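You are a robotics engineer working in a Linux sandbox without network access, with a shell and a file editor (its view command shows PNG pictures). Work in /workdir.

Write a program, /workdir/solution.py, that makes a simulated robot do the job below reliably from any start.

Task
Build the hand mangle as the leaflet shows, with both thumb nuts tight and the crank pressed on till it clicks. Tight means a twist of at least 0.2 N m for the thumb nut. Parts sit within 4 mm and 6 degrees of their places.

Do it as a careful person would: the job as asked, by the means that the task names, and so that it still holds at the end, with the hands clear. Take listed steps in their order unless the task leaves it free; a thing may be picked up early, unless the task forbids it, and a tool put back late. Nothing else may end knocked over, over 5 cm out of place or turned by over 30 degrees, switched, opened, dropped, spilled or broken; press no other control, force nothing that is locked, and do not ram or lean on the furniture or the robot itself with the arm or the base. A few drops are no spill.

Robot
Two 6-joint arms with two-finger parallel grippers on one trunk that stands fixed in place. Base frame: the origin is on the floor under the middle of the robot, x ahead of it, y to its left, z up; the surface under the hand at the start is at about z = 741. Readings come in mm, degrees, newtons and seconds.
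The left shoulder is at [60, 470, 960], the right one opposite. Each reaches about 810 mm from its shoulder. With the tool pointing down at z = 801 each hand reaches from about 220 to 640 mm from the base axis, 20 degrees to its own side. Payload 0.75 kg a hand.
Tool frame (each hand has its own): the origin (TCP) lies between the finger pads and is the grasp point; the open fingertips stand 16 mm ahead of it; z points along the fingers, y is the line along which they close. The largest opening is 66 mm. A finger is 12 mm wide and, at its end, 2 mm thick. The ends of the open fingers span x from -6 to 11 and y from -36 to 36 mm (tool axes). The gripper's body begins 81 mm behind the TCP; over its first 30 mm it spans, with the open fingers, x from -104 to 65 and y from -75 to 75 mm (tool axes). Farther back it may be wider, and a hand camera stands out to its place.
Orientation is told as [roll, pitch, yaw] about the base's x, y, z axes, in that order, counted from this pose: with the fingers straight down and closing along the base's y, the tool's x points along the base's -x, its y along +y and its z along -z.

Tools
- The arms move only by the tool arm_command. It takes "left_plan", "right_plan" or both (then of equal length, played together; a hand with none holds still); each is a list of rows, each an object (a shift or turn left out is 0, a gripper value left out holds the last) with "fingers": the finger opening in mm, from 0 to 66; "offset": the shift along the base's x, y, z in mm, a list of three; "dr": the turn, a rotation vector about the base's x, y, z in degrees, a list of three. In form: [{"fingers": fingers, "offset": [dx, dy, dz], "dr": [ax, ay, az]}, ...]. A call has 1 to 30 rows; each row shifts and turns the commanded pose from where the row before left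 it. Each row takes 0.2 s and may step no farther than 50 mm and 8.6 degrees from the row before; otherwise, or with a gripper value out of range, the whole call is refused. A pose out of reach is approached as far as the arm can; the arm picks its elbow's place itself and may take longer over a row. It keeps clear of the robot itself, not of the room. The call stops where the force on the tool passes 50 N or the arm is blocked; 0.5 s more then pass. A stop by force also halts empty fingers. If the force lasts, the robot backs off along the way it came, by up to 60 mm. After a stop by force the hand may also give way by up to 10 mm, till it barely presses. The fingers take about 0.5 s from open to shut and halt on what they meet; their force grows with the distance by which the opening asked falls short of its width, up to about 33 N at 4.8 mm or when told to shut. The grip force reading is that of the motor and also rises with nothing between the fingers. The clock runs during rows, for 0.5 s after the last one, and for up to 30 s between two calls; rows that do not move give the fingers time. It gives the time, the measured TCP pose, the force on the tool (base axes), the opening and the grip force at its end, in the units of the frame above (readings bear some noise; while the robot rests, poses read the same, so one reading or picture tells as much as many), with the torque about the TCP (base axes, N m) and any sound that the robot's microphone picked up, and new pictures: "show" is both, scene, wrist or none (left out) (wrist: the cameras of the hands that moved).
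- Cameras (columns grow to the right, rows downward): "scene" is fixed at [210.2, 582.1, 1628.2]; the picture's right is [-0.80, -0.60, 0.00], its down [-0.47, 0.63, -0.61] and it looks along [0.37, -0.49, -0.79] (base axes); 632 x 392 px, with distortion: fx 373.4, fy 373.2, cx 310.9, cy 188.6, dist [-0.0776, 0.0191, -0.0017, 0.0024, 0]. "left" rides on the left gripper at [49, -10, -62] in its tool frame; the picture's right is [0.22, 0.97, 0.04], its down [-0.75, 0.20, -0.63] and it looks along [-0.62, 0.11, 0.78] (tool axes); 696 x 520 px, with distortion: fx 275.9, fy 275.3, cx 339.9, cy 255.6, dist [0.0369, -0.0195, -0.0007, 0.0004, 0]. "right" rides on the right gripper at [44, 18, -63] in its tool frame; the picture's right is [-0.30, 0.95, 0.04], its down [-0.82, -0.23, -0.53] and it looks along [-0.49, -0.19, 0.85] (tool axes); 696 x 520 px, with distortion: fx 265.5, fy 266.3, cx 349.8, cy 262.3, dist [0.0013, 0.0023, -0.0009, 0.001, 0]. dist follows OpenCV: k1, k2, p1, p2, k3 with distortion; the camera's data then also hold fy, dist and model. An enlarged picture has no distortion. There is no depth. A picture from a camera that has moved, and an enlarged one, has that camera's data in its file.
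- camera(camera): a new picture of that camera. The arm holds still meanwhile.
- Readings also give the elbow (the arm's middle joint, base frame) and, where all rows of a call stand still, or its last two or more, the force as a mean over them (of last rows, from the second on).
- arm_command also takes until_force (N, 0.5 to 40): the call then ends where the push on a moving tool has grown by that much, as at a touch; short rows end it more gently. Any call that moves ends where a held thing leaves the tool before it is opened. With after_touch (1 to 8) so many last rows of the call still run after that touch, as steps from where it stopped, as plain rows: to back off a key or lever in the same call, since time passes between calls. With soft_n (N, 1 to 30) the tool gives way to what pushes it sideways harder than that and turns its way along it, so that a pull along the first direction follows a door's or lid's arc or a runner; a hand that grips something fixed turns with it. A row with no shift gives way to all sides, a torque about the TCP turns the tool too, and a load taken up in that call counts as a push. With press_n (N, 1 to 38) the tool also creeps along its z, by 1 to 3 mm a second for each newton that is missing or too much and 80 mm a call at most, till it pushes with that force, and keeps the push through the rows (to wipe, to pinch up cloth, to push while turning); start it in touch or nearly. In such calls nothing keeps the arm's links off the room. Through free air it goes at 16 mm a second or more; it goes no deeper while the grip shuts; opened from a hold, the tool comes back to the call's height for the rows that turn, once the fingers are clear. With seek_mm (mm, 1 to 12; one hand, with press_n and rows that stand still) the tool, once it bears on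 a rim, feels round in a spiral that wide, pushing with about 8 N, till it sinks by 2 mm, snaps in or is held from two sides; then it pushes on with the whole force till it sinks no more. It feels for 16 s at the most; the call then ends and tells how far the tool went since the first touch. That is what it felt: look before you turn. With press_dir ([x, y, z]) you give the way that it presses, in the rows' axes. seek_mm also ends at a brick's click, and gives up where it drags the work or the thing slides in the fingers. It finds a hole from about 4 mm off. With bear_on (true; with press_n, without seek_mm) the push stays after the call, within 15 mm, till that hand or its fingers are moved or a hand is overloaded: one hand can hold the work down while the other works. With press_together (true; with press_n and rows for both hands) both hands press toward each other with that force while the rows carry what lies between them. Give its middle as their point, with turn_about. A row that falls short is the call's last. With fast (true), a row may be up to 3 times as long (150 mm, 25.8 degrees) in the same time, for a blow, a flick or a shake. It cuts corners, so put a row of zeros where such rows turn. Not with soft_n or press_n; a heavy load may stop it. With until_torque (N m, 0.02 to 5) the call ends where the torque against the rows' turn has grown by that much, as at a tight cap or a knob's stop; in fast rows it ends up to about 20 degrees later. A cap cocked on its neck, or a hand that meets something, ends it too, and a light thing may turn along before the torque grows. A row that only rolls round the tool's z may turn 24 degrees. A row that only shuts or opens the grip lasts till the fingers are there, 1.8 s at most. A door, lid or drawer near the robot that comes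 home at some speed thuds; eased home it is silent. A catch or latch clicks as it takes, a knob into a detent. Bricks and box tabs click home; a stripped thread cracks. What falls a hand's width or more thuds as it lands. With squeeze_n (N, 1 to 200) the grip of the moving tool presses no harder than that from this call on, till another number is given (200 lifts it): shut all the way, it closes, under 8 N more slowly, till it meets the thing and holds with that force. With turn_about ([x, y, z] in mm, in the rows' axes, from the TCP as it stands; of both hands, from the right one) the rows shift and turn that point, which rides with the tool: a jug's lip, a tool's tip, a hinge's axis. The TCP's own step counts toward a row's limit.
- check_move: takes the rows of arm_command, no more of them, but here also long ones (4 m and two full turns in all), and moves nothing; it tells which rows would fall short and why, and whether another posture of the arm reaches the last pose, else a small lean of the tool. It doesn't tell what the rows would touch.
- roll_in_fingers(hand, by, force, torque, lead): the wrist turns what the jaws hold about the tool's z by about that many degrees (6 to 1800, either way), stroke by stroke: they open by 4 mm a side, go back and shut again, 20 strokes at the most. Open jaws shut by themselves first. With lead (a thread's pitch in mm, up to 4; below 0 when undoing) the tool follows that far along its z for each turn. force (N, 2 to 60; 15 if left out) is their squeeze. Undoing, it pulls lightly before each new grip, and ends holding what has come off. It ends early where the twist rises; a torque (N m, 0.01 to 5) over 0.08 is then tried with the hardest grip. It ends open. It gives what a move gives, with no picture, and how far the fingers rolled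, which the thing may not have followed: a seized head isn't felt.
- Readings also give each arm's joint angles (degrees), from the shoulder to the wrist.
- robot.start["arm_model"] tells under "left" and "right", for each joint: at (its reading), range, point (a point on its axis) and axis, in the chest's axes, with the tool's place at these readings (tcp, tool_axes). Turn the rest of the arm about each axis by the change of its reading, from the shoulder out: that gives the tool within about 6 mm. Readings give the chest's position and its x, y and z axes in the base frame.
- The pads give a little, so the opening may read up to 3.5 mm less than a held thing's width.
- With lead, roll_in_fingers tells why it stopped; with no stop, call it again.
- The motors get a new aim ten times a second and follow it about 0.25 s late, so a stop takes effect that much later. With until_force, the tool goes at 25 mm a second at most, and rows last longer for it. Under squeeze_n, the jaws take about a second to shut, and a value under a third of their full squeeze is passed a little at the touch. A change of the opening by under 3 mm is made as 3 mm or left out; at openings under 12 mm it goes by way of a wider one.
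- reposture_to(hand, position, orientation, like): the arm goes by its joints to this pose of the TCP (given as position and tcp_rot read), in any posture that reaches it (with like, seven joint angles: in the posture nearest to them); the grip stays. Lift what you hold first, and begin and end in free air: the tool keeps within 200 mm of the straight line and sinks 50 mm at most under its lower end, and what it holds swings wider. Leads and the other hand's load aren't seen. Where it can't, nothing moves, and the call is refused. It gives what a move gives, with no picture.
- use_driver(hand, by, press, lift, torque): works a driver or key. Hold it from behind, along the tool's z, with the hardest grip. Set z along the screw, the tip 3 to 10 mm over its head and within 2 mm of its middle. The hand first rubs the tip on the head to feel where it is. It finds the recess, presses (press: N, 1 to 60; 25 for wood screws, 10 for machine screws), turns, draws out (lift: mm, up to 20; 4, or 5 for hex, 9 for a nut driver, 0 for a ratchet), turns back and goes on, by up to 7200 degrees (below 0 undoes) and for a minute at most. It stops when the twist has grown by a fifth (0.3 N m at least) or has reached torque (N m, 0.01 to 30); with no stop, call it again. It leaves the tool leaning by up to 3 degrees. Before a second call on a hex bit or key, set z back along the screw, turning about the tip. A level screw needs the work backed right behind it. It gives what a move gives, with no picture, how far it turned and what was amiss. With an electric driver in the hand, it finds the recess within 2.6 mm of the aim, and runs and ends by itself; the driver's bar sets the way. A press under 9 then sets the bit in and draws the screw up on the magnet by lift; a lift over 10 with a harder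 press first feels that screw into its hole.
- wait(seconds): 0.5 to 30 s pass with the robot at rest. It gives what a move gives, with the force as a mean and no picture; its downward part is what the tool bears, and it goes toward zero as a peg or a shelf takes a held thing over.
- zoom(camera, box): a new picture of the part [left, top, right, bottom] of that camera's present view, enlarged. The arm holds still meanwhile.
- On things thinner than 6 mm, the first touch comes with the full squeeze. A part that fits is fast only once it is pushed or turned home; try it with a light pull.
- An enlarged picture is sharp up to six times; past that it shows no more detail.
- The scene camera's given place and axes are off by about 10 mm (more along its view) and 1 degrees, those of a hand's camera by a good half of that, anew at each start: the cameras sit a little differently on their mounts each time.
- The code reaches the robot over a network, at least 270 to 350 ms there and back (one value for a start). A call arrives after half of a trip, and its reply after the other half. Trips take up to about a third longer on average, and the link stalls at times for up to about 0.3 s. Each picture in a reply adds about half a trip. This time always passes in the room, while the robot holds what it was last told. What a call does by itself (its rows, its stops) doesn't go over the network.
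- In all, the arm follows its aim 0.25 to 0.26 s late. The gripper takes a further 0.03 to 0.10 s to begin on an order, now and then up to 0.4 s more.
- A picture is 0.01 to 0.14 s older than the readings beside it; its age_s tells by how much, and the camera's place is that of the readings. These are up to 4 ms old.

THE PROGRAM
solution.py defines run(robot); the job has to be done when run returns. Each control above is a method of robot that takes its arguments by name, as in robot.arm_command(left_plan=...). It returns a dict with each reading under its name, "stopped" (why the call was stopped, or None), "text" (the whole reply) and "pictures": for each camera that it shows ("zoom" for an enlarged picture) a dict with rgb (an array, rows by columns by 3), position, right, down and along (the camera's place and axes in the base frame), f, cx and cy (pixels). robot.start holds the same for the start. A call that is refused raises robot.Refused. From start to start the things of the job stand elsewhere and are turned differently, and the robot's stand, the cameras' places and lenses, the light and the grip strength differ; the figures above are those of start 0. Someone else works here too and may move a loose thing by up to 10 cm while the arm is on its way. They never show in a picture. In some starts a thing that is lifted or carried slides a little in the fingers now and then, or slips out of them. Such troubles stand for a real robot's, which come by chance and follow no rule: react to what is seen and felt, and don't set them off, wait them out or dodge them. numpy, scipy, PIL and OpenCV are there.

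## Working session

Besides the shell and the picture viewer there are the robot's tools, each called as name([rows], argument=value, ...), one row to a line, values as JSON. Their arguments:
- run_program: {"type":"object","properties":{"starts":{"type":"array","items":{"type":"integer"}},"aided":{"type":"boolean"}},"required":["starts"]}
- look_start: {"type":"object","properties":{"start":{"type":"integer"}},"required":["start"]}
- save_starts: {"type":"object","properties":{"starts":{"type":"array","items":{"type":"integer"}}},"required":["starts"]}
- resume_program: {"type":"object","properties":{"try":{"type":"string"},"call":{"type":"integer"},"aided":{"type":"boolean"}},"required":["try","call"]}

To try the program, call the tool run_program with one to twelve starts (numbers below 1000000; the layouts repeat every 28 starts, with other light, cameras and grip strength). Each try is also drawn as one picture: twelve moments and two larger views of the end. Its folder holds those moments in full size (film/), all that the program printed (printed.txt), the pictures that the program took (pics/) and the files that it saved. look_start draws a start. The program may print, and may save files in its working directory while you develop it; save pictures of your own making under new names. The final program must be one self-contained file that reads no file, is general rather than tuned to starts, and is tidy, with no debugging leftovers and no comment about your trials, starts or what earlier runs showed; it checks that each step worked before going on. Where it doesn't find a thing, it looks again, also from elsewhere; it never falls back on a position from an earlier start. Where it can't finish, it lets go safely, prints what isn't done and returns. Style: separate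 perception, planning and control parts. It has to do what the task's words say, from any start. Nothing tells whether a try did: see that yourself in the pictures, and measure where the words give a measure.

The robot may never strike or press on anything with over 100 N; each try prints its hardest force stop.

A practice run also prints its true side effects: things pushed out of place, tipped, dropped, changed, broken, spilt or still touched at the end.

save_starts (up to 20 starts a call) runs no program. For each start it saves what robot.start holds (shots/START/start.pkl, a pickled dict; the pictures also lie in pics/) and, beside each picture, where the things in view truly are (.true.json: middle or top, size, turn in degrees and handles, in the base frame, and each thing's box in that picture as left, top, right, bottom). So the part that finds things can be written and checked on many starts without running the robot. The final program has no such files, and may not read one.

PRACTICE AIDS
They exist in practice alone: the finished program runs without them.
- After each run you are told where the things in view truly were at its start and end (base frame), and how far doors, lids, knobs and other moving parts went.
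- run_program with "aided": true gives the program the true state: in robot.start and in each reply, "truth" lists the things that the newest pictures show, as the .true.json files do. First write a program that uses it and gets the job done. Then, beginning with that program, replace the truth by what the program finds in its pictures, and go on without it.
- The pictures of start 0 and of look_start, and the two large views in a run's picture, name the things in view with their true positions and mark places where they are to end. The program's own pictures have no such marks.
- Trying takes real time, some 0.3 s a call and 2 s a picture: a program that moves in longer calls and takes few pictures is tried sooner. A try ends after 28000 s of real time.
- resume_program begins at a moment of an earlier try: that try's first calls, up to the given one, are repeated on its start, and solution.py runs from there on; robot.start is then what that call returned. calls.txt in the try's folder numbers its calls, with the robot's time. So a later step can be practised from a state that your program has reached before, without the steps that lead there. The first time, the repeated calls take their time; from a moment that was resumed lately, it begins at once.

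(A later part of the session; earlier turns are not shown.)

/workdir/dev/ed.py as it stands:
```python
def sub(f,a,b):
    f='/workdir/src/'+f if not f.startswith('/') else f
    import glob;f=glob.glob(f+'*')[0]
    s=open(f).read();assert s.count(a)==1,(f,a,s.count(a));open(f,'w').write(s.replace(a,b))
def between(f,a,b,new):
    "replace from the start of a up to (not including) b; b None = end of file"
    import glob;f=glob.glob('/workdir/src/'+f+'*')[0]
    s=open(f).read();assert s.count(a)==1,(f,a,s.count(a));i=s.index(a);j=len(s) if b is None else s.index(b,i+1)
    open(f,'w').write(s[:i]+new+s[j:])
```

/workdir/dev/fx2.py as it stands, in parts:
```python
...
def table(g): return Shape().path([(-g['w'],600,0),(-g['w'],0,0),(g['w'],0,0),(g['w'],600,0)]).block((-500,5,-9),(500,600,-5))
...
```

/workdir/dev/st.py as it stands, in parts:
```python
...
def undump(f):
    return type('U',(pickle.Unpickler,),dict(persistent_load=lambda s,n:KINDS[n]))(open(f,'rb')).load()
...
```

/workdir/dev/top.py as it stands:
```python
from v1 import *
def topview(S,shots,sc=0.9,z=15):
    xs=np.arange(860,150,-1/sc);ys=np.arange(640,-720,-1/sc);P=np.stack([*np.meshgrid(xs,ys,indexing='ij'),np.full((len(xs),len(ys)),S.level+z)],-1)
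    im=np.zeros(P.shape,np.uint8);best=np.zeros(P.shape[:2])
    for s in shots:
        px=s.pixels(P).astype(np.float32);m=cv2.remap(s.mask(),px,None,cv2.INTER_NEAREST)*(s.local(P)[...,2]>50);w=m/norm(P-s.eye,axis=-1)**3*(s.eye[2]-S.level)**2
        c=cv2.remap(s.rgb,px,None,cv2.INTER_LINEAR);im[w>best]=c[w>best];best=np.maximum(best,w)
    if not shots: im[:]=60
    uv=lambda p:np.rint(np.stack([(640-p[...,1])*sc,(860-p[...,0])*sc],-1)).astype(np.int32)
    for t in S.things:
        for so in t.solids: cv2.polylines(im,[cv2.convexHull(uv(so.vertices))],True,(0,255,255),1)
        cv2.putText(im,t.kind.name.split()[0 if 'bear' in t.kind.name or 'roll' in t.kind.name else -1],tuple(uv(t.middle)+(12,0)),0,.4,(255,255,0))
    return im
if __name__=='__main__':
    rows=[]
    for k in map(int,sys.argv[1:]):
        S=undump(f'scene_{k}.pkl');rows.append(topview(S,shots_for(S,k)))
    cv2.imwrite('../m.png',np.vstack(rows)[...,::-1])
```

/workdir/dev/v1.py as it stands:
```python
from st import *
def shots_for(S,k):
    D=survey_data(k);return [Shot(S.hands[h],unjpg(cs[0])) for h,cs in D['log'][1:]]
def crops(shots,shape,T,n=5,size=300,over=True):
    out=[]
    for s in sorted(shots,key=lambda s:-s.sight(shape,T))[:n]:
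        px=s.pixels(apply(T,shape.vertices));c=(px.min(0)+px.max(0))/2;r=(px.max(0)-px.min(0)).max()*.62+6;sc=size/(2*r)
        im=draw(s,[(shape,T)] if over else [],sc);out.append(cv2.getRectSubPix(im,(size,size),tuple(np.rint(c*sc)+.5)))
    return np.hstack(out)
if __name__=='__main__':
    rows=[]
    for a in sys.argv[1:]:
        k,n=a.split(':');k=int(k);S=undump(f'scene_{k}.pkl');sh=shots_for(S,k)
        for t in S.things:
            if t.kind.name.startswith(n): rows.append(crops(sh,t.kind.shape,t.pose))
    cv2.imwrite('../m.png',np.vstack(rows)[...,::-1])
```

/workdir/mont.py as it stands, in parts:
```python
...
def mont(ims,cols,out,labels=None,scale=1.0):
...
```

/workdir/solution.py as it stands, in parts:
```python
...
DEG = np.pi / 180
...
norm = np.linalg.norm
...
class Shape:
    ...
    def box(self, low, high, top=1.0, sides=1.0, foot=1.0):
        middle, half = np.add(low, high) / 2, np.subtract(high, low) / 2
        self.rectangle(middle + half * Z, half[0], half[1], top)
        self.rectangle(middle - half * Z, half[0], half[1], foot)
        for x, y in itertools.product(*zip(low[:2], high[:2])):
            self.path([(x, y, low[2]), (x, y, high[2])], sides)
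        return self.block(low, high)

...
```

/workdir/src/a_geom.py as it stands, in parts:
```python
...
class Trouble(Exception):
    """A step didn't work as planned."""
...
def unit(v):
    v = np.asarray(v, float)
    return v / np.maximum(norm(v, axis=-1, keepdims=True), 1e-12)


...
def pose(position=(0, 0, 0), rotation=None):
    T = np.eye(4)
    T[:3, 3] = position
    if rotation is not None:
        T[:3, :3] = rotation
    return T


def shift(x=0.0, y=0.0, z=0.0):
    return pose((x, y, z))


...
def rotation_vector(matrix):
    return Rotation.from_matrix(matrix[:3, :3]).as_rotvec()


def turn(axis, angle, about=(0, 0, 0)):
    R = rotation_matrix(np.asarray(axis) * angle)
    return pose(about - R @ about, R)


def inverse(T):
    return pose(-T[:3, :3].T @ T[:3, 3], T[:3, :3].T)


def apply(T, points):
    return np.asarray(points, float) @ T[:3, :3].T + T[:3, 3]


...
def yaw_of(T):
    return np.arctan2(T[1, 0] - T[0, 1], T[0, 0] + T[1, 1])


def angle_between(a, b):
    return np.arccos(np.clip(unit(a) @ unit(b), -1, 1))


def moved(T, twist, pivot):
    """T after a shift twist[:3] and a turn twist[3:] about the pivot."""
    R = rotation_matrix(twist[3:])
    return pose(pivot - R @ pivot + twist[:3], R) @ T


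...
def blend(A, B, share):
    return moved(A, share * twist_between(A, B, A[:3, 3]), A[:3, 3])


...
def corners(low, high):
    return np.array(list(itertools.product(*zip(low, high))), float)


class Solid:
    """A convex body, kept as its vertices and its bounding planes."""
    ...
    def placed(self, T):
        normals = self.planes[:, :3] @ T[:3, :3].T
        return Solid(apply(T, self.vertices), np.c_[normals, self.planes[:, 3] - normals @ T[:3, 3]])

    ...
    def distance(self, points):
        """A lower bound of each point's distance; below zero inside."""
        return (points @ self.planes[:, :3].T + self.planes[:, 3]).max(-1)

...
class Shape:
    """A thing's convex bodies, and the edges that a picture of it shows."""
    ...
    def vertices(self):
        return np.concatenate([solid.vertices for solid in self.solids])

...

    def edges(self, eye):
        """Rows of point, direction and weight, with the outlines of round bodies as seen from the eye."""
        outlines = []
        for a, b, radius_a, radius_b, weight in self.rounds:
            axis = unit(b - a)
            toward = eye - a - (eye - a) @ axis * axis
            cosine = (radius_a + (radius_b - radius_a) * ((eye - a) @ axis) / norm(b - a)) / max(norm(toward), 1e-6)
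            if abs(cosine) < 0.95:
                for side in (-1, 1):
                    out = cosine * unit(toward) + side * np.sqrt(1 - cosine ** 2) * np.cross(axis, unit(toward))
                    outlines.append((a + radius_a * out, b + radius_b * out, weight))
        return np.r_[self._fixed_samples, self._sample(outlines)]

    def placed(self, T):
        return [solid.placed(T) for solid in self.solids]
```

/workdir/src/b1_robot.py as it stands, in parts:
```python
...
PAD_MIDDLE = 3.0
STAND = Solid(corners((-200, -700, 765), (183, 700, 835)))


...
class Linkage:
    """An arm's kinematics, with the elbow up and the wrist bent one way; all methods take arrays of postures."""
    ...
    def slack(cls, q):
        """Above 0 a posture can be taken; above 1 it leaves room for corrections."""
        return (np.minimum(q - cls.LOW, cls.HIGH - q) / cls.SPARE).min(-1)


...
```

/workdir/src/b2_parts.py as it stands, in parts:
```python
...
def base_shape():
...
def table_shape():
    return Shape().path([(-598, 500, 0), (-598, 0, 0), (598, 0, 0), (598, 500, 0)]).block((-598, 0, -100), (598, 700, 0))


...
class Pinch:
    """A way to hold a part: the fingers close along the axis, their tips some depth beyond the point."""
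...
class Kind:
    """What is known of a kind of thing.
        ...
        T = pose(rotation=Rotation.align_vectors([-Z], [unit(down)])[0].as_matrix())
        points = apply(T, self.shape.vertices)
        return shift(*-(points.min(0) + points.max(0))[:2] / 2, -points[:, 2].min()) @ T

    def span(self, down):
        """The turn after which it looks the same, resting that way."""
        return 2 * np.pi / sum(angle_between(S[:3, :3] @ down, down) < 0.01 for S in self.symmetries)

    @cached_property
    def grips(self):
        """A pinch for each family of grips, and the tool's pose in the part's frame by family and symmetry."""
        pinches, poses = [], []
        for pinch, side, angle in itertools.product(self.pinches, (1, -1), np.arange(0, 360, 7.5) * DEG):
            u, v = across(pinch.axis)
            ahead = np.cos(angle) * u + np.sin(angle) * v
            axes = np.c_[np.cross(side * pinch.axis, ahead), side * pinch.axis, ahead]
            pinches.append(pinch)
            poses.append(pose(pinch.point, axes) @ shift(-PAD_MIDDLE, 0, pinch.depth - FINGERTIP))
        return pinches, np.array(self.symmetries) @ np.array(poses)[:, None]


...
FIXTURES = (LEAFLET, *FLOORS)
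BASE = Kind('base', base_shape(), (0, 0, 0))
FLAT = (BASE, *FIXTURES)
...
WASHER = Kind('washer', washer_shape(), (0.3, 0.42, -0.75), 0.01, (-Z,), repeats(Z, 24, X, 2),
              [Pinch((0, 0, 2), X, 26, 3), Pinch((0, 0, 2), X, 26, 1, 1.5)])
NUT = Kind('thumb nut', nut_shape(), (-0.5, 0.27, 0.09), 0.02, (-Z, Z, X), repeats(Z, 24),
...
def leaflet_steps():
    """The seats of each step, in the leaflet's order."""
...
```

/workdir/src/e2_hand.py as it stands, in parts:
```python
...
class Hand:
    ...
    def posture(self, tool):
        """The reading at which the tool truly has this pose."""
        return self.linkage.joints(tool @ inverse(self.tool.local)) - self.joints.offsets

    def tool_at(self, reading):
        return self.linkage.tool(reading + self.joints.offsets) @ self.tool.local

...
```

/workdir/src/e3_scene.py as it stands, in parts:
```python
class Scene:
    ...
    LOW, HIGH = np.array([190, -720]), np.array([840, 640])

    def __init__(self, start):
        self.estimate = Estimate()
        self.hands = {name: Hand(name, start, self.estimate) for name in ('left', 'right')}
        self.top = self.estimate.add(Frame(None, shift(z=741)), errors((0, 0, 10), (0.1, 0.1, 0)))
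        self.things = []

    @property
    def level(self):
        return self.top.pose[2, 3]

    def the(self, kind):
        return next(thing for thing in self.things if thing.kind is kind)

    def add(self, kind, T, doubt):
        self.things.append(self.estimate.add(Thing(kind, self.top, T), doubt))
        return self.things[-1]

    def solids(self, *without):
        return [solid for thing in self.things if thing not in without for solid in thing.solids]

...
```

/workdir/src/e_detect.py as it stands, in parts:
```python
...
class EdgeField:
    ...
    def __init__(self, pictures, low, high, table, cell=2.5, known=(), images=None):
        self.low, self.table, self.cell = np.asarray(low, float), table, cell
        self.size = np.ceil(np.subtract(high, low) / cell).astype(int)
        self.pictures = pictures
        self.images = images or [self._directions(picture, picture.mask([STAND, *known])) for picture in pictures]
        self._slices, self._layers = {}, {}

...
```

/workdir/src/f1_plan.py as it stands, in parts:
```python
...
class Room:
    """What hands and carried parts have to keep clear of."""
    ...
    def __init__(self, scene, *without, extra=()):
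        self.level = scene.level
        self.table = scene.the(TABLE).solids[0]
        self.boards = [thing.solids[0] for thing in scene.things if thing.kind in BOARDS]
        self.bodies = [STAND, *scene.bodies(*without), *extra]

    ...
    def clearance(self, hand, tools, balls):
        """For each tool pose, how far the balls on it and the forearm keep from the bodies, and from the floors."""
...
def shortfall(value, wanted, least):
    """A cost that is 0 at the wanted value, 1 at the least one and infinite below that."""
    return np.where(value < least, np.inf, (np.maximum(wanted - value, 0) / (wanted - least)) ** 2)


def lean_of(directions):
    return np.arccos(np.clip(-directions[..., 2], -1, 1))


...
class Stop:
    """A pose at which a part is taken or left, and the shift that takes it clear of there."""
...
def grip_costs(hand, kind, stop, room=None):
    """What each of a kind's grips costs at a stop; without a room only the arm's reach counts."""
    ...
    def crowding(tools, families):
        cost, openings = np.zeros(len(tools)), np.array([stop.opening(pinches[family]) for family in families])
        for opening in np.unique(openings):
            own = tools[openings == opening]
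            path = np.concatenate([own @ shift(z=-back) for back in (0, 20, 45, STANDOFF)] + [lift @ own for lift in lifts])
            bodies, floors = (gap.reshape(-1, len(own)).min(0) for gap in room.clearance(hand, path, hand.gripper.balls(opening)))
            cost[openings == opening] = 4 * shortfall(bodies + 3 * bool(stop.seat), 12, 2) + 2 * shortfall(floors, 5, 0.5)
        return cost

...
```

View /workdir/m.png

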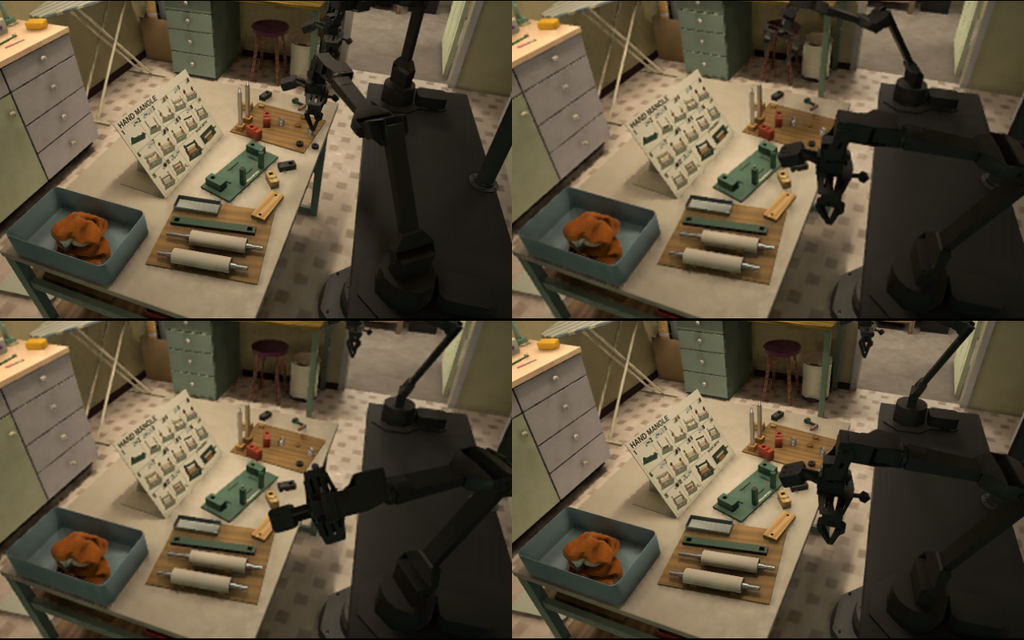

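```bash
cd /workdir; cat > src/f2_plan.py <<'E'
# =============================================================================
# Planning: carrying parts, by way of the table where one grip won't do
# =============================================================================

class FloorMap:
    """For each cell of the table, the height of the floor and how far it runs on level and free."""

    CELL = 3.0
    LOW, SIZE = np.array([150, -750]), (500, 230)

    def __init__(self, room, bodies):
        self.height = np.zeros(self.SIZE, np.float32)
        for solid in (room.table, *room.boards):
            self._paint(solid, solid.box[1][2])
        for solid in bodies:
            self._paint(solid, 0)
        self.free = sum(self.CELL * cv2.distanceTransform(np.uint8(self.height == height), cv2.DIST_L2, 5)
                        for height in np.unique(self.height)[1:])

    def _paint(self, solid, height):
        cells = np.rint((solid.vertices[:, :2] - self.LOW) / self.CELL).astype(np.int32)
        cv2.fillConvexPoly(self.height, cv2.convexHull(cells), float(height))

    def cells(self, points):
        cells = np.clip(np.rint((points[..., :2] - self.LOW) / self.CELL).astype(int), 0, np.array(self.SIZE[::-1]) - 1)
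        return cells[..., 1], cells[..., 0]


def footprint(points):
    """Points that cover the shadow of a set of points."""
    hull = points[ConvexHull(points[:, :2]).vertices] * (1, 1, 0)
    rim = np.concatenate([np.linspace(a, b, int(norm(b - a) / 12) + 1, endpoint=False) for a, b in zip(hull, np.roll(hull, 1, 0))])
    return np.concatenate([hull.mean(0) + share * (rim - hull.mean(0)) for share in (1, 0.6, 0.2)])


def free_stops(floor, kind, downs):
    """Poses in which a part can be put down: for each turn of it, the roomiest one in each patch of the table."""
    patches = np.array(list(itertools.product(range(230, 680, 56), range(-616, 616, 56), [0])))
    places = patches[:, None] + np.array(list(itertools.product(range(0, 56, 14), range(0, 56, 14), [0])))
    stops = []
    for down in downs:
        for yaw in np.arange(0, kind.span(down) - 0.01, (15 if kind.shape.radius > 60 else 30) * DEG):
            rest = turn(Z, yaw) @ kind.rest(down)
            free = floor.free[floor.cells(places[:, :, None] + footprint(apply(rest, kind.shape.vertices)))].min(2)
            for patch, gaps in zip(places, free):
                if gaps.max() >= 12:
                    place = patch[gaps.argmax()]
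                    toll = 5 + 2 * shortfall(gaps.max(), 30, 12) + 3 * (angle_between(down, kind.downs[0]) > 0.1)
                    stops.append(Stop(shift(*place[:2], floor.height[floor.cells(place)]) @ rest, 12 * Z, toll))
    return stops


@dataclass
class Carry:
    """One pick and put: grip is the tool's pose on the part, goal the part's pose at the stop."""
    hand: Hand
    pinch: Pinch
    grip: np.ndarray
    goal: np.ndarray
    stop: Stop


def origin_of(thing):
    return Stop(thing.pose, (30 if thing.kind is POST else 15) * Z)


def plan_carries(scene, thing, goals, goal_room=None, keep_free=()):
    """The cheapest carries that bring a part to one of the goals, and their cost.

    The search is a shortest path over stops; a stop's clearance is only worked out once a path leads through it.
    With solids to keep free, the part is first put down outside them.
    """
    kind, hands, room = thing.kind, list(scene.hands.values()), Room(scene, thing)
    pinches, grips = kind.grips
    stops, exact = [origin_of(thing), *goals], {}

    def rate(stop, where):
        return np.concatenate([grip_costs(hand, kind, stop, where) for hand in hands])

    def cheapest(fewest, most):
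        tolls = np.array([stop.toll for stop in stops])
        reached = np.where(np.arange(len(stops)) == 0, 0.0, np.inf)
        paths, best = [[] for _ in stops], (np.inf, [])
        for length in range(1, most + 1):
            sources = (reached[:, None] + costs).argmin(0)
            totals = reached[sources] + costs[sources, np.arange(costs.shape[1])] + costs
            reached = totals.min(1) + tolls
            paths = [paths[sources[way]] + [(sources[way], way, end)] for end, way in enumerate(totals.argmin(1))]
            end = 1 + reached[1:1 + len(goals)].argmin()
            if length >= fewest and reached[end] < best[0]:
                best = (reached[end], paths[end])
            reached[:1 + len(goals)] = np.inf
        return best

    for number, stop in enumerate(stops):
        exact[number] = rate(stop, goal_room if number and goal_room else room)
    costs = np.array([table.min(1) for table in exact.values()])
    cost, path = cheapest(1 + bool(keep_free), 1)
    if cost > costs[0].min() + costs[1:].min() + 6:
        usual = any(angle_between(thing.pose[:3, :3] @ S[:3, :3] @ kind.downs[0], -Z) < 0.6 for S in kind.symmetries)
        stops += free_stops(FloorMap(room, [*room.bodies, *keep_free]), kind, kind.downs[:1 if usual else None])
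        costs = np.r_[costs, [rate(stop, None).min(1) + 0.4 for stop in stops[len(costs):]]]
        while True:
            cost, path = cheapest(1 + bool(keep_free), 4)
            unchecked = {end for _, _, end in path} - set(exact)
            if not unchecked:
                break
            for number in unchecked:
                exact[number] = rate(stops[number], room)
                costs[number] = exact[number].min(1)
    carries = []
    for source, way, end in path:
        hand, family = divmod(way, len(pinches))
        taken, left = (grips[family, exact[number][way].argmin()] for number in (source, end))
        carries.append(Carry(hands[hand], pinches[family], taken, stops[end].pose @ left @ inverse(taken), stops[end]))
    return carries, cost


def seat_stops(base, seat):
    return [Stop(base @ seat.place @ entry, base[:3, :3] @ seat.way, norm(rotation_vector(entry)), seat) for entry in seat.entries]


def plan_base_shift(scene):
    """Where to slide the base so that the arms reach its top well, and the loose parts that lie in the way."""
    base = scene.the(BASE)
    loose = [thing for thing in scene.things if thing.loose]
    room = Room(scene, *(thing for thing in scene.things if thing.kind not in FIXTURES))
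    floor, points = FloorMap(room, room.bodies), footprint(BASE.shape.vertices)
    least = min(floor.free[floor.cells(apply(base.pose, points))].min(), 9)
    into_table = inverse(scene.the(TABLE).pose)

    def strain(T):
        wrists = apply(T, [(-POST_X, POST_Y, 430), (POST_X, POST_Y, 430)])
        excess = [max(0.0, norm(wrist - hand.linkage.shoulder) - 595) for wrist, hand in zip(wrists, scene.hands.values())]
        front = apply(into_table @ T, (0, -65, 0))[1]
        return (excess[0] / 20) ** 2 + (excess[1] / 30) ** 2 + (max(0.0, 125 - front) / 25) ** 2

    options = []
    for x, y, yaw in itertools.product(range(-160, 41, 10), range(-80, 81, 10), np.arange(-24, 25, 4) * DEG):
        T = moved(base.pose, np.array([x, y, 0, 0, 0, yaw]), base.pose[:3, 3])
        if floor.free[floor.cells(apply(T, points))].min() >= least:
            options.append((strain(T) + 2 + np.hypot(x, y) / 100 + abs(yaw) * 3, T))
    best = (strain(base.pose), base.pose, [])
    for cost, T in sorted(options, key=lambda option: option[0]):
        if cost > best[0]:
            break
        way = np.concatenate([apply(blend(base.pose, T, share), points) for share in (0.25, 0.5, 0.75)])
        if floor.free[floor.cells(way)].min() >= least - FloorMap.CELL:
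            lane = base_lane(base.pose, T)
            blocking = [thing for thing in loose if lane.distance(apply(thing.pose, thing.kind.shape.skin)).min() < 0]
            best = min(best, (cost + 0.6 * len(blocking), T, blocking), key=lambda option: option[0])
    return best[1:]


def base_lane(*poses):
    """The space that the base needs to slide between these poses."""
    return Solid(np.concatenate([apply(T, corners((-156, -78, -20), (156, 72, 60))) for T in poses]))
E
cat > src/f3_route.py <<'E'
# =============================================================================
# Planning: routes through free air
# =============================================================================

def stride(linkage, postures):
    """The length of each step between postures, in mm, with turns counted at the rate that the arm allows."""
    tools = linkage.tool(np.asarray(postures))
    cosine = ((tools[1:, :3, :3] * tools[:-1, :3, :3]).sum((1, 2)) - 1) / 2
    return np.maximum(norm(np.diff(tools[:, :3, 3], axis=0), axis=1), np.arccos(np.clip(cosine, -1, 1)) * 50 / (8.6 * DEG))


def joint_line(a, b, hump=0.0):
    """Postures from a to b, with the shoulder raised by the hump half way."""
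    shares = np.linspace(0, 1, int((np.abs(b - a) @ (600, 500, 400, 250, 250, 200) + 600 * hump) / 35) + 2)[:, None]
    return a + shares * (b - a) - hump * np.sin(np.pi * shares) * np.eye(6)[1]


def plan_route(scene, hand, start, end):
    """Postures that lead from one to another well clear of things, one for each row of a command."""
    others = [solid.placed(other.tool.pose) for other in scene.hands.values() if other is not hand
              for solid in other.gripper.solids(other.opening)]
    room, balls = Room(scene, hand.held, extra=others), hand.gripper.balls(hand.opening)
    if hand.held:
        balls = np.r_[balls, np.pad(apply(hand.held.local, hand.held.kind.shape.skin), ((0, 0), (0, 1)))]

    def gaps(postures):
        return np.minimum(*room.clearance(hand, hand.tool_at(postures), balls))

    least = min(5.0, gaps(np.array([start, end])).min() - 1.5)
    stiffest = min(0.2, Linkage.slack(np.array([start, end])).min() - 0.05)

    def cost(postures):
        if Linkage.slack(postures).min() < stiffest:
            return np.inf
        risk = 1 + 40 * shortfall(gaps(postures), Room.FAR, least)
        return (stride(hand.linkage, postures) + 1e-6) @ np.maximum(risk[1:], risk[:-1])

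    def exits(q):
        tool = hand.tool_at(q)
        inward = unit((hand.linkage.shoulder - tool[:3, 3]) * (1, 1, 0))
        ways = [q[None]] + [joint_line(q, q - angle * DEG * np.eye(6)[1]) for angle in (10, 20, 35)]
        for way, length in itertools.product((Z, -tool[:3, 2], unit(Z + inward), inward), (50, 120, 200)):
            ways.append(hand.posture(np.array([shift(*way * step) @ tool for step in np.linspace(0, length, length // 20 + 1)])))
        return [(price, way) for price, way in zip(map(cost, ways), ways) if np.isfinite(price)]

    options = []
    for (out_cost, out), (in_cost, into), hump in itertools.product(exits(start), exits(end), np.array([0, 12, 25, 40]) * DEG):
        between = joint_line(out[-1], into[-1], hump)
        options.append((out_cost + in_cost + stride(hand.linkage, between).sum(), out_cost + in_cost, out, between, into))
    best, route = np.inf, None
    for bound, ends, out, between, into in sorted(options, key=lambda option: option[0]):
        if bound > best - 100:
            break
        total = ends + cost(between)
        if total < best:
            best, route = total, np.r_[out, between, into[::-1]]
    if route is None:
        raise Trouble(f'the {hand.name} arm finds no free route')
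    pace = np.clip(2 * gaps(route), 16, 45)
    ticks = np.r_[0, np.cumsum(stride(hand.linkage, route) / np.minimum(pace[1:], pace[:-1]))]
    rows = np.linspace(0, ticks[-1], int(ticks[-1]) + 2)[1:]
    return np.transpose([np.interp(rows, ticks, angles) for angles in route.T])
E
cd dev; python - <<'E'
from ed import *
sub('a_geom',"    def edges(self, eye):",'''    @cached_property
    def skin(self):
        """Points along its edges and outlines."""
        points = np.concatenate([self.edges(1e4 * axis)[:, :3] for axis in (X, Y, Z)])
        return points[np.unique(np.rint(points / 9), axis=0, return_index=True)[1]]

    def edges(self, eye):''')
sub('e2_hand',"    @property\n    def middle(self):",'''    @property
    def loose(self):
        return self.kind not in FLAT and self.seat is None

    @property
    def middle(self):''')
sub('b2_parts',"    return Shape().path([(-598, 500, 0), (-598, 0, 0), (598, 0, 0), (598, 500, 0)]).block((-598, 0, -100), (598, 700, 0))",
'''    """The origin is in the middle of the front edge; the second body is the corner that the washing tub takes up."""
    shape = Shape().path([(-598, 500, 0), (-598, 0, 0), (598, 0, 0), (598, 500, 0)])
    return shape.block((-598, 0, -100), (598, 700, 0)).block((-650, 385, 0), (-300, 700, 140))''')
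sub('b1_robot',"STAND = Solid(corners((-200, -700, 765), (183, 700, 835)))\n","STAND = [Solid(corners((-200, -700, 765), (183, 700, 835)))] + [Solid(corners((0, y - 65, 835), (125, y + 65, 1020))) for y in (-470, 470)]\n")
sub('e_detect',"[STAND, *known]","[*STAND, *known]")
sub('f1_plan',"[STAND, *scene","[*STAND, *scene")
sub('b2_parts',"BASE = Kind('base', base_shape(), (0, 0, 0))","BASE = Kind('base', base_shape(), (0, 0, 0), pinches=[Pinch((x, y, 33), X, 33.7, 5) for x in (-POST_X, POST_X) for y in (-4, 12)])")
E
cat > pl0.py <<'E'
from top import *
def desc(cs,th):
    return ' '.join('%s%d/%d(%d,%d)'%(c.hand.name[0].upper(),[i for i,p in enumerate(th.kind.pinches) if p is c.pinch][0],lean_of((c.goal@c.grip)[:3,2])/DEG,*c.goal[:2,3]) for c in cs)
def put(S,th,T): th.local=inverse(th.parent.pose)@T
def simulate(S,verbose=True):
    B=S.the(BASE);steps=leaflet_steps();seats=sum(steps,[]);t=time.time();ims=[]
    T,block=plan_base_shift(S);print('base',B.pose[:2,3],round(yaw_of(B.pose)/DEG),'->',T[:2,3],round(yaw_of(T)/DEG),[b.kind.name for b in block],'%.1fs'%(time.time()-t))
    ims.append(topview(S,[],.5))
    for th in block:
        t=time.time();own=[s for s in seats if s.kind is th.kind];twins=sorted([o for o in S.things if o.kind is th.kind],key=lambda o:-o.middle[1]);seat=own[twins.index(th)]
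        ex=BASE.shape.placed(T)+[so for s in seats[:seats.index(own[0])] for so in s.kind.shape.placed(T@s.place)]
        cs,c=plan_carries(S,th,seat_stops(T,seat),Room(S,*[o for o in S.things if o.kind not in FIXTURES],extra=ex),[base_lane(B.pose,T)])
        print('  clear',th.kind.name,'%.1f'%c,desc(cs,th),'%.0fs'%(time.time()-t))
        if cs: put(S,th,cs[0].goal)
    put(S,B,T);ims.append(topview(S,[],.5));out=[]
    for step in steps:
        ths=sorted([o for o in S.things if o.kind is step[0].kind],key=lambda o:-o.middle[1])
        for seat,th in zip(step,ths):
            t=time.time();cs,c=plan_carries(S,th,seat_stops(T,seat));out.append('%s %.0f %s%s'%(th.kind.name[:5],c,desc(cs,th) if len(cs)>1 or c>6 else '',' %.0fs'%(time.time()-t) if time.time()-t>5 else ''))
            put(S,th,T@seat.place);th.seat=seat
    print('  '+'| '.join(out),flush=True)
    return ims
if __name__=='__main__':
    ims=[]
    for k in map(int,sys.argv[1:]):
        print(k,end=' ');ims+=simulate(undump(f'scene_{k}.pkl'))
    mont(ims,2,'../m.png')
E
(timeout 550 python pl0.py 0 1 2 3 5 > o1.txt 2>&1 &  timeout 550 python pl0.py 6 8 13 15 18 > o2.txt 2>&1; wait); cat o1.txt o2.txt
```

```text
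0 base [521.99 -14.08] -92 -> [461.99  15.92] -96 ['red bearing'] 0.2s
  clear red bearing 6.5 L0/15(412,560) L1/29(506,128) 1s
  drip  5 | squar 6 | squar 0 | beech inf | beech 1 | long  0 | red b 1 | red b 1 | short 0 | black 2 | black 2 | press inf | press 1 | top b 7 L2/22(495,11)| washe inf  63s| washe 3 | thumb 6 R0/0(328,-70) L0/14(507,128)| thumb 2 | crank inf | feed  2 
1 base [595.56  31.99] -111 -> [495.56  11.99] -91 ['feed shelf', 'beech bearing', 'black bearing'] 0.2s
  clear feed shelf 7.7 L3/7(510,546) L2/11(446,13) 1s
  clear beech bearing 6.3 L0/22(662,539) L1/29(531,128) 0s
  clear black bearing 8.1 R0/15(384,-28) L3/29(531,128) 1s
  drip  13 L0/29(650,252) L1/7(500,11)| squar 6 R1/29(398,98) L1/7(531,128)| squar 1 | beech 1 | beech 1 | long  0 | red b inf | red b 1 | short 0 | black 2 | black 7 R0/7(370,-476) R3/14(526,-105)| press 6 R0/7(384,-56) L0/14(532,128)| press 1 | top b inf | washe inf  45s| washe 5 | thumb 6 R0/7(384,-56) L0/14(532,128)| thumb 2 | crank inf | feed  2 
2 base [541.54 -43.82] -99 -> [461.54 -13.82] -87 ['feed shelf', 'black bearing'] 0.2s
  clear feed shelf 7.5 L2/0(426,504) L2/11(411,-16) 1s
  clear black bearing 7.4 L1/30(552,504) L3/14(487,105) 1s
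  drip  5 | squar 4 | squar 0 | beech inf | beech 1 | long  inf | red b 6 R0/7(328,-140) L0/37(487,105)| red b 1 | short 0 | black 1 | black 6 R2/0(501,-127)| press 3 | press 0 | top b inf | washe inf  64s| washe 2 | thumb 4 | thumb 0 | crank inf | feed  2 
3 base [541.14 -62.71] -91 -> [451.14 -12.71] -91 ['drip pan', 'black bearing'] 0.3s
  clear drip pan inf  0s
  clear black bearing 9.1 R3/7(300,-70) L3/21(488,103) 1s
  drip  inf | squar 3 | squar 1 | beech 6 R0/7(314,28) L1/29(487,103)| beech 1 | long  0 | red b 6 R0/7(314,28) L1/29(487,103)| red b 2 | short 0 | black 2 | black 1 | press inf | press 1 | top b inf | washe 11 R1/44(489,103)| washe 4 | thumb inf | thumb inf | crank inf | feed  inf 
5 base [521.28  30.85] -91 -> [461.28  20.85] -91 ['feed shelf', 'black bearing'] 0.3s
  clear feed shelf 7.4 L1/7(440,574) L2/11(411,21) 1s
  clear black bearing 6.9 R1/0(328,70) L3/14(497,136) 1s
  drip  3 | squar 6 R1/7(328,-42) L1/7(497,136)| squar 0 | beech 6 R0/7(328,-84) L0/29(497,136)| beech 6 R0/15(328,-55) R1/29(491,-97)| long  0 | red b 6 R0/7(328,-84) L0/29(497,136)| red b 1 | short 0 | black 1 | black 2 | press 6 R0/7(328,-70) L0/7(498,136)| press 1 | top b 9 L1/0(524,350) L0/29(495,19)| washe inf  47s| washe 3 | thumb inf | thumb 2 | crank inf | feed  2 
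6 base [518.84   9.02] -100 -> [468.84  19.02] -96 [] 0.2s
  drip  3 | squar 7 R1/37(328,42) L1/7(514,131)| squar 0 | beech 6 R0/14(328,-98) L1/29(514,131)| beech 1 | long  0 | red b 6 R0/14(328,-98) L1/29(514,131)| red b 1 | short 1 | black 8 L3/37(514,131)| black 2 | press inf | press 1 | top b 9 L0/0(468,294) L0/37(501,15)| washe inf  64s| washe 2 | thumb 1 | thumb 1 | crank inf | feed  2 
8 base [ 486.03 -148.37] -108 -> [ 426.03 -108.37] -84 ['feed shelf', 'thumb nut'] 0.2s
  clear feed shelf 8.2 L2/7(496,406) L1/19(375,-113) 1s
  clear thumb nut 5.9 R0/14(300,-112) L0/22(445,10) 1s
  drip  9 L2/37(430,-107)| squar 1 | squar 0 | beech 1 | beech 6 R0/7(328,-336) R1/30(470,-221)| long  inf | red b 1 | red b 1 | short 1 | black inf | black 1 | press 1 | press 0 | top b 4 | washe 3 | washe 2 | thumb 1 | thumb 0 | crank 5 | feed  3 
13 base [562.52  49.89] -96 -> [472.52  39.89] -100 ['feed shelf', 'thumb nut'] 0.2s
  clear feed shelf 7.2 L2/7(552,588) L2/12(423,48) 1s
  clear thumb nut 5.7 R0/15(356,84) L0/14(525,148) 1s
  drip  4 | squar 6 R1/22(314,-55) L1/7(526,148)| squar 0 | beech 7 R0/7(356,-168) L1/30(526,148)| beech 1 | long  0 | red b 6 R2/7(342,-28) L0/30(526,148)| red b 3 | short 0 | black 7 R2/15(342,-28) L3/15(525,148)| black 1 | press 2 | press 1 | top b 7 L3/22(504,33)| washe 25 R1/0(328,-42) L1/0(496,308) L1/7(525,148) 54s| washe 2 | thumb 1 | thumb 1 | crank 5 | feed  2 
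15 base [516.46 -33.7 ] -68 -> [456.46 -43.7 ] -68 ['thumb nut'] 0.3s
  clear thumb nut 5.7 R0/7(328,-182) R0/14(531,-139) 1s
  drip  5 | squar 6 | squar 2 | beech 7 L3/22(443,77)| beech inf | long  4 | red b 1 | red b 1 | short 3 | black 7 R0/7(314,-112) L3/7(443,77)| black 2 | press 2 | press 1 | top b 7 L3/14(487,-31)| washe 5 | washe 4 | thumb 3 | thumb 1 | crank 7 R0/29(517,-180)| feed  4 
18 base [467.65  60.37] -86 -> [447.65  30.37] -90 [] 0.2s
  drip  1 | squar 6 R1/14(258,-14) L1/7(479,147)| squar 1 | beech inf | beech 1 | long  1 | red b 1 | red b 2 | short 0 | black 7 R0/7(264,82) L3/14(479,147)| black 2 | press 6 R0/7(272,-70) L0/0(479,147)| press 1 | top b 3 | washe 15 R1/0(272,42) L1/0(479,147) 40s| washe 2 | thumb 0 | thumb 1 | crank 12 R0/26(266,-96) R0/37(453,-119)| feed  2 
```

```bash
cd /workdir/dev; python - <<'E'
from ed import *
sub('/workdir/dev/pl0.py',"def simulate(",'''def why(S,th,goals):
    R=Room(S,th);f=lambda st,r:'/'.join('%.0f'%min(grip_costs(H,th.kind,s,r).min() for s in st) for H in S.hands.values())
    return '[at %d,%d,%d reach %s pick %s put %s]'%(*th.pose[:2,3],yaw_of(th.pose)/DEG,f([origin_of(th)],None),f([origin_of(th)],R),f(goals,R))
def simulate(''')
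sub('/workdir/dev/pl0.py',"desc(cs,th) if len(cs)>1 or c>6 else ''","desc(cs,th)+why(S,th,seat_stops(T,seat)) if c>5.5*len(cs) else '*'*(len(cs)-1)")
sub('/workdir/dev/pl0.py',"print('  '+'| '.join(out),flush=True)","print('  '+'| '.join(o for o in out if '[' in o or o[-1]=='s'),'staged',''.join(out).count('*'),flush=True)")
sub('/workdir/dev/pl0.py',"        print('  clear'","        if c>10: print('  clear'")
sub('b2_parts',"[Pinch((0, 0, 2), X, 26, 3), Pinch((0, 0, 2), X, 26, 1, 1.5)]","[Pinch((0, 0, 2), X, 26, 1.5)]")
sub('f1_plan',"shortfall(floors, 5, 0.5)","shortfall(floors, 5, -1)")
E
(timeout 550 python pl0.py 0 1 2 3 5 > o1.txt 2>&1 &  timeout 550 python pl0.py 6 8 13 15 18 > o2.txt 2>&1; wait); cat o1.txt o2.txt
```

```text
0 base [521.99 -14.08] -92 -> [461.99  15.92] -96 ['red bearing'] 0.2s
  squar 6 R0/67(506,128)[at 566,-243,16 reach inf/0 pick inf/0 put 0/3]| beech inf [at 632,-50,-166 reach inf/inf pick inf/inf put 0/inf]| washe 11 * 10s| crank inf [at 628,-372,-148 reach inf/inf pick inf/inf put inf/0] staged 3
1 base [595.56  31.99] -111 -> [495.56  11.99] -91 ['feed shelf', 'beech bearing', 'black bearing'] 0.2s
  drip  7 L2/30(500,11)[at 684,243,2 reach 0/inf pick 1/inf put 3/3]| red b inf [at 616,-199,-121 reach inf/0 pick inf/inf put 0/inf]| washe 12 R0/0(384,-56) L0/15(532,128)[at 444,-312,0 reach inf/0 pick inf/0 put 2/inf] 9s| crank 6 R0/37(497,-137)[at 488,-523,67 reach inf/0 pick inf/1 put inf/0] staged 5
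2 base [541.54 -43.82] -99 -> [461.54 -13.82] -87 ['feed shelf', 'black bearing'] 0.2s
  beech inf [at 690,-403,-161 reach inf/inf pick inf/inf put 0/inf]| black 6 R2/0(501,-127)[at 459,-232,103 reach inf/0 pick inf/1 put inf/1]| washe 11 * 11s| crank inf [at 649,-503,-5 reach inf/inf pick inf/inf put inf/0] staged 3
3 base [541.14 -62.71] -91 -> [451.14 -12.71] -91 ['drip pan', 'black bearing'] 0.2s
  top b inf [at 425,256,170 reach 0/inf pick inf/inf put 0/0]| washe 8 R0/44(489,103)[at 449,-414,6 reach inf/0 pick inf/1 put 2/5]| thumb inf [at 519,-265,0 reach inf/0 pick inf/inf put 0/2]| crank inf [at 373,-244,108 reach inf/0 pick inf/inf put inf/0] staged 3
5 base [521.28  30.85] -91 -> [461.28  20.85] -91 ['feed shelf', 'black bearing'] 0.2s
  washe 10 * 10s| thumb inf [at 622,-92,0 reach inf/0 pick inf/inf put 0/2]| crank inf [at 601,-290,0 reach inf/inf pick inf/inf put inf/0] staged 6
6 base [518.84   9.02] -100 -> [468.84  19.02] -96 [] 0.2s
  black 8 L3/37(514,131)[at 341,-199,-138 reach 1/0 pick 4/0 put 1/inf]| press inf [at 635,-152,5 reach inf/0 pick inf/inf put 0/2]| washe 11 * 10s| crank inf [at 733,-436,22 reach inf/inf pick inf/inf put inf/0] staged 4
8 base [ 486.03 -148.37] -108 -> [ 426.03 -108.37] -84 ['feed shelf', 'thumb nut'] 0.2s
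  drip  8 L2/37(430,-107)[at 594,74,169 reach 0/inf pick 1/inf put 4/1]| long  inf [at 574,294,169 reach 0/inf pick 0/inf put 1/0]| black inf [at 211,-477,157 reach inf/0 pick inf/inf put 1/1] staged 1
13 base [562.52  49.89] -96 -> [472.52  39.89] -100 ['feed shelf', 'thumb nut'] 0.2s
  top b 7 L3/22(504,33)[at 602,320,166 reach 0/inf pick 0/inf put 1/1]| washe 12 R0/0(328,-42) L0/7(525,148)[at 367,-266,0 reach inf/0 pick inf/0 put 2/inf] 9s staged 4
15 base [516.46 -33.7 ] -68 -> [456.46 -43.7 ] -68 ['thumb nut'] 0.2s
  squar 6 R1/37(443,77)[at 618,-199,24 reach inf/1 pick inf/1 put 0/1]| beech 7 L3/22(443,77)[at 284,29,124 reach 0/0 pick 0/0 put 0/0]| beech inf [at 750,-304,149 reach inf/inf pick inf/inf put inf/0]| top b 6 L1/29(487,-31)[at 429,239,18 reach 0/inf pick 1/inf put 0/1]| crank 7 R0/29(517,-180)[at 398,-306,141 reach inf/0 pick inf/0 put inf/1] staged 1
18 base [467.65  60.37] -86 -> [447.65  30.37] -90 [] 0.2s
  beech inf [at 635,-289,13 reach inf/inf pick inf/inf put 0/inf]| washe 10 * 16s| crank 11 R0/26(266,-96) R0/37(453,-119)[at 670,-363,164 reach inf/0 pick inf/1 put inf/0] staged 4
```

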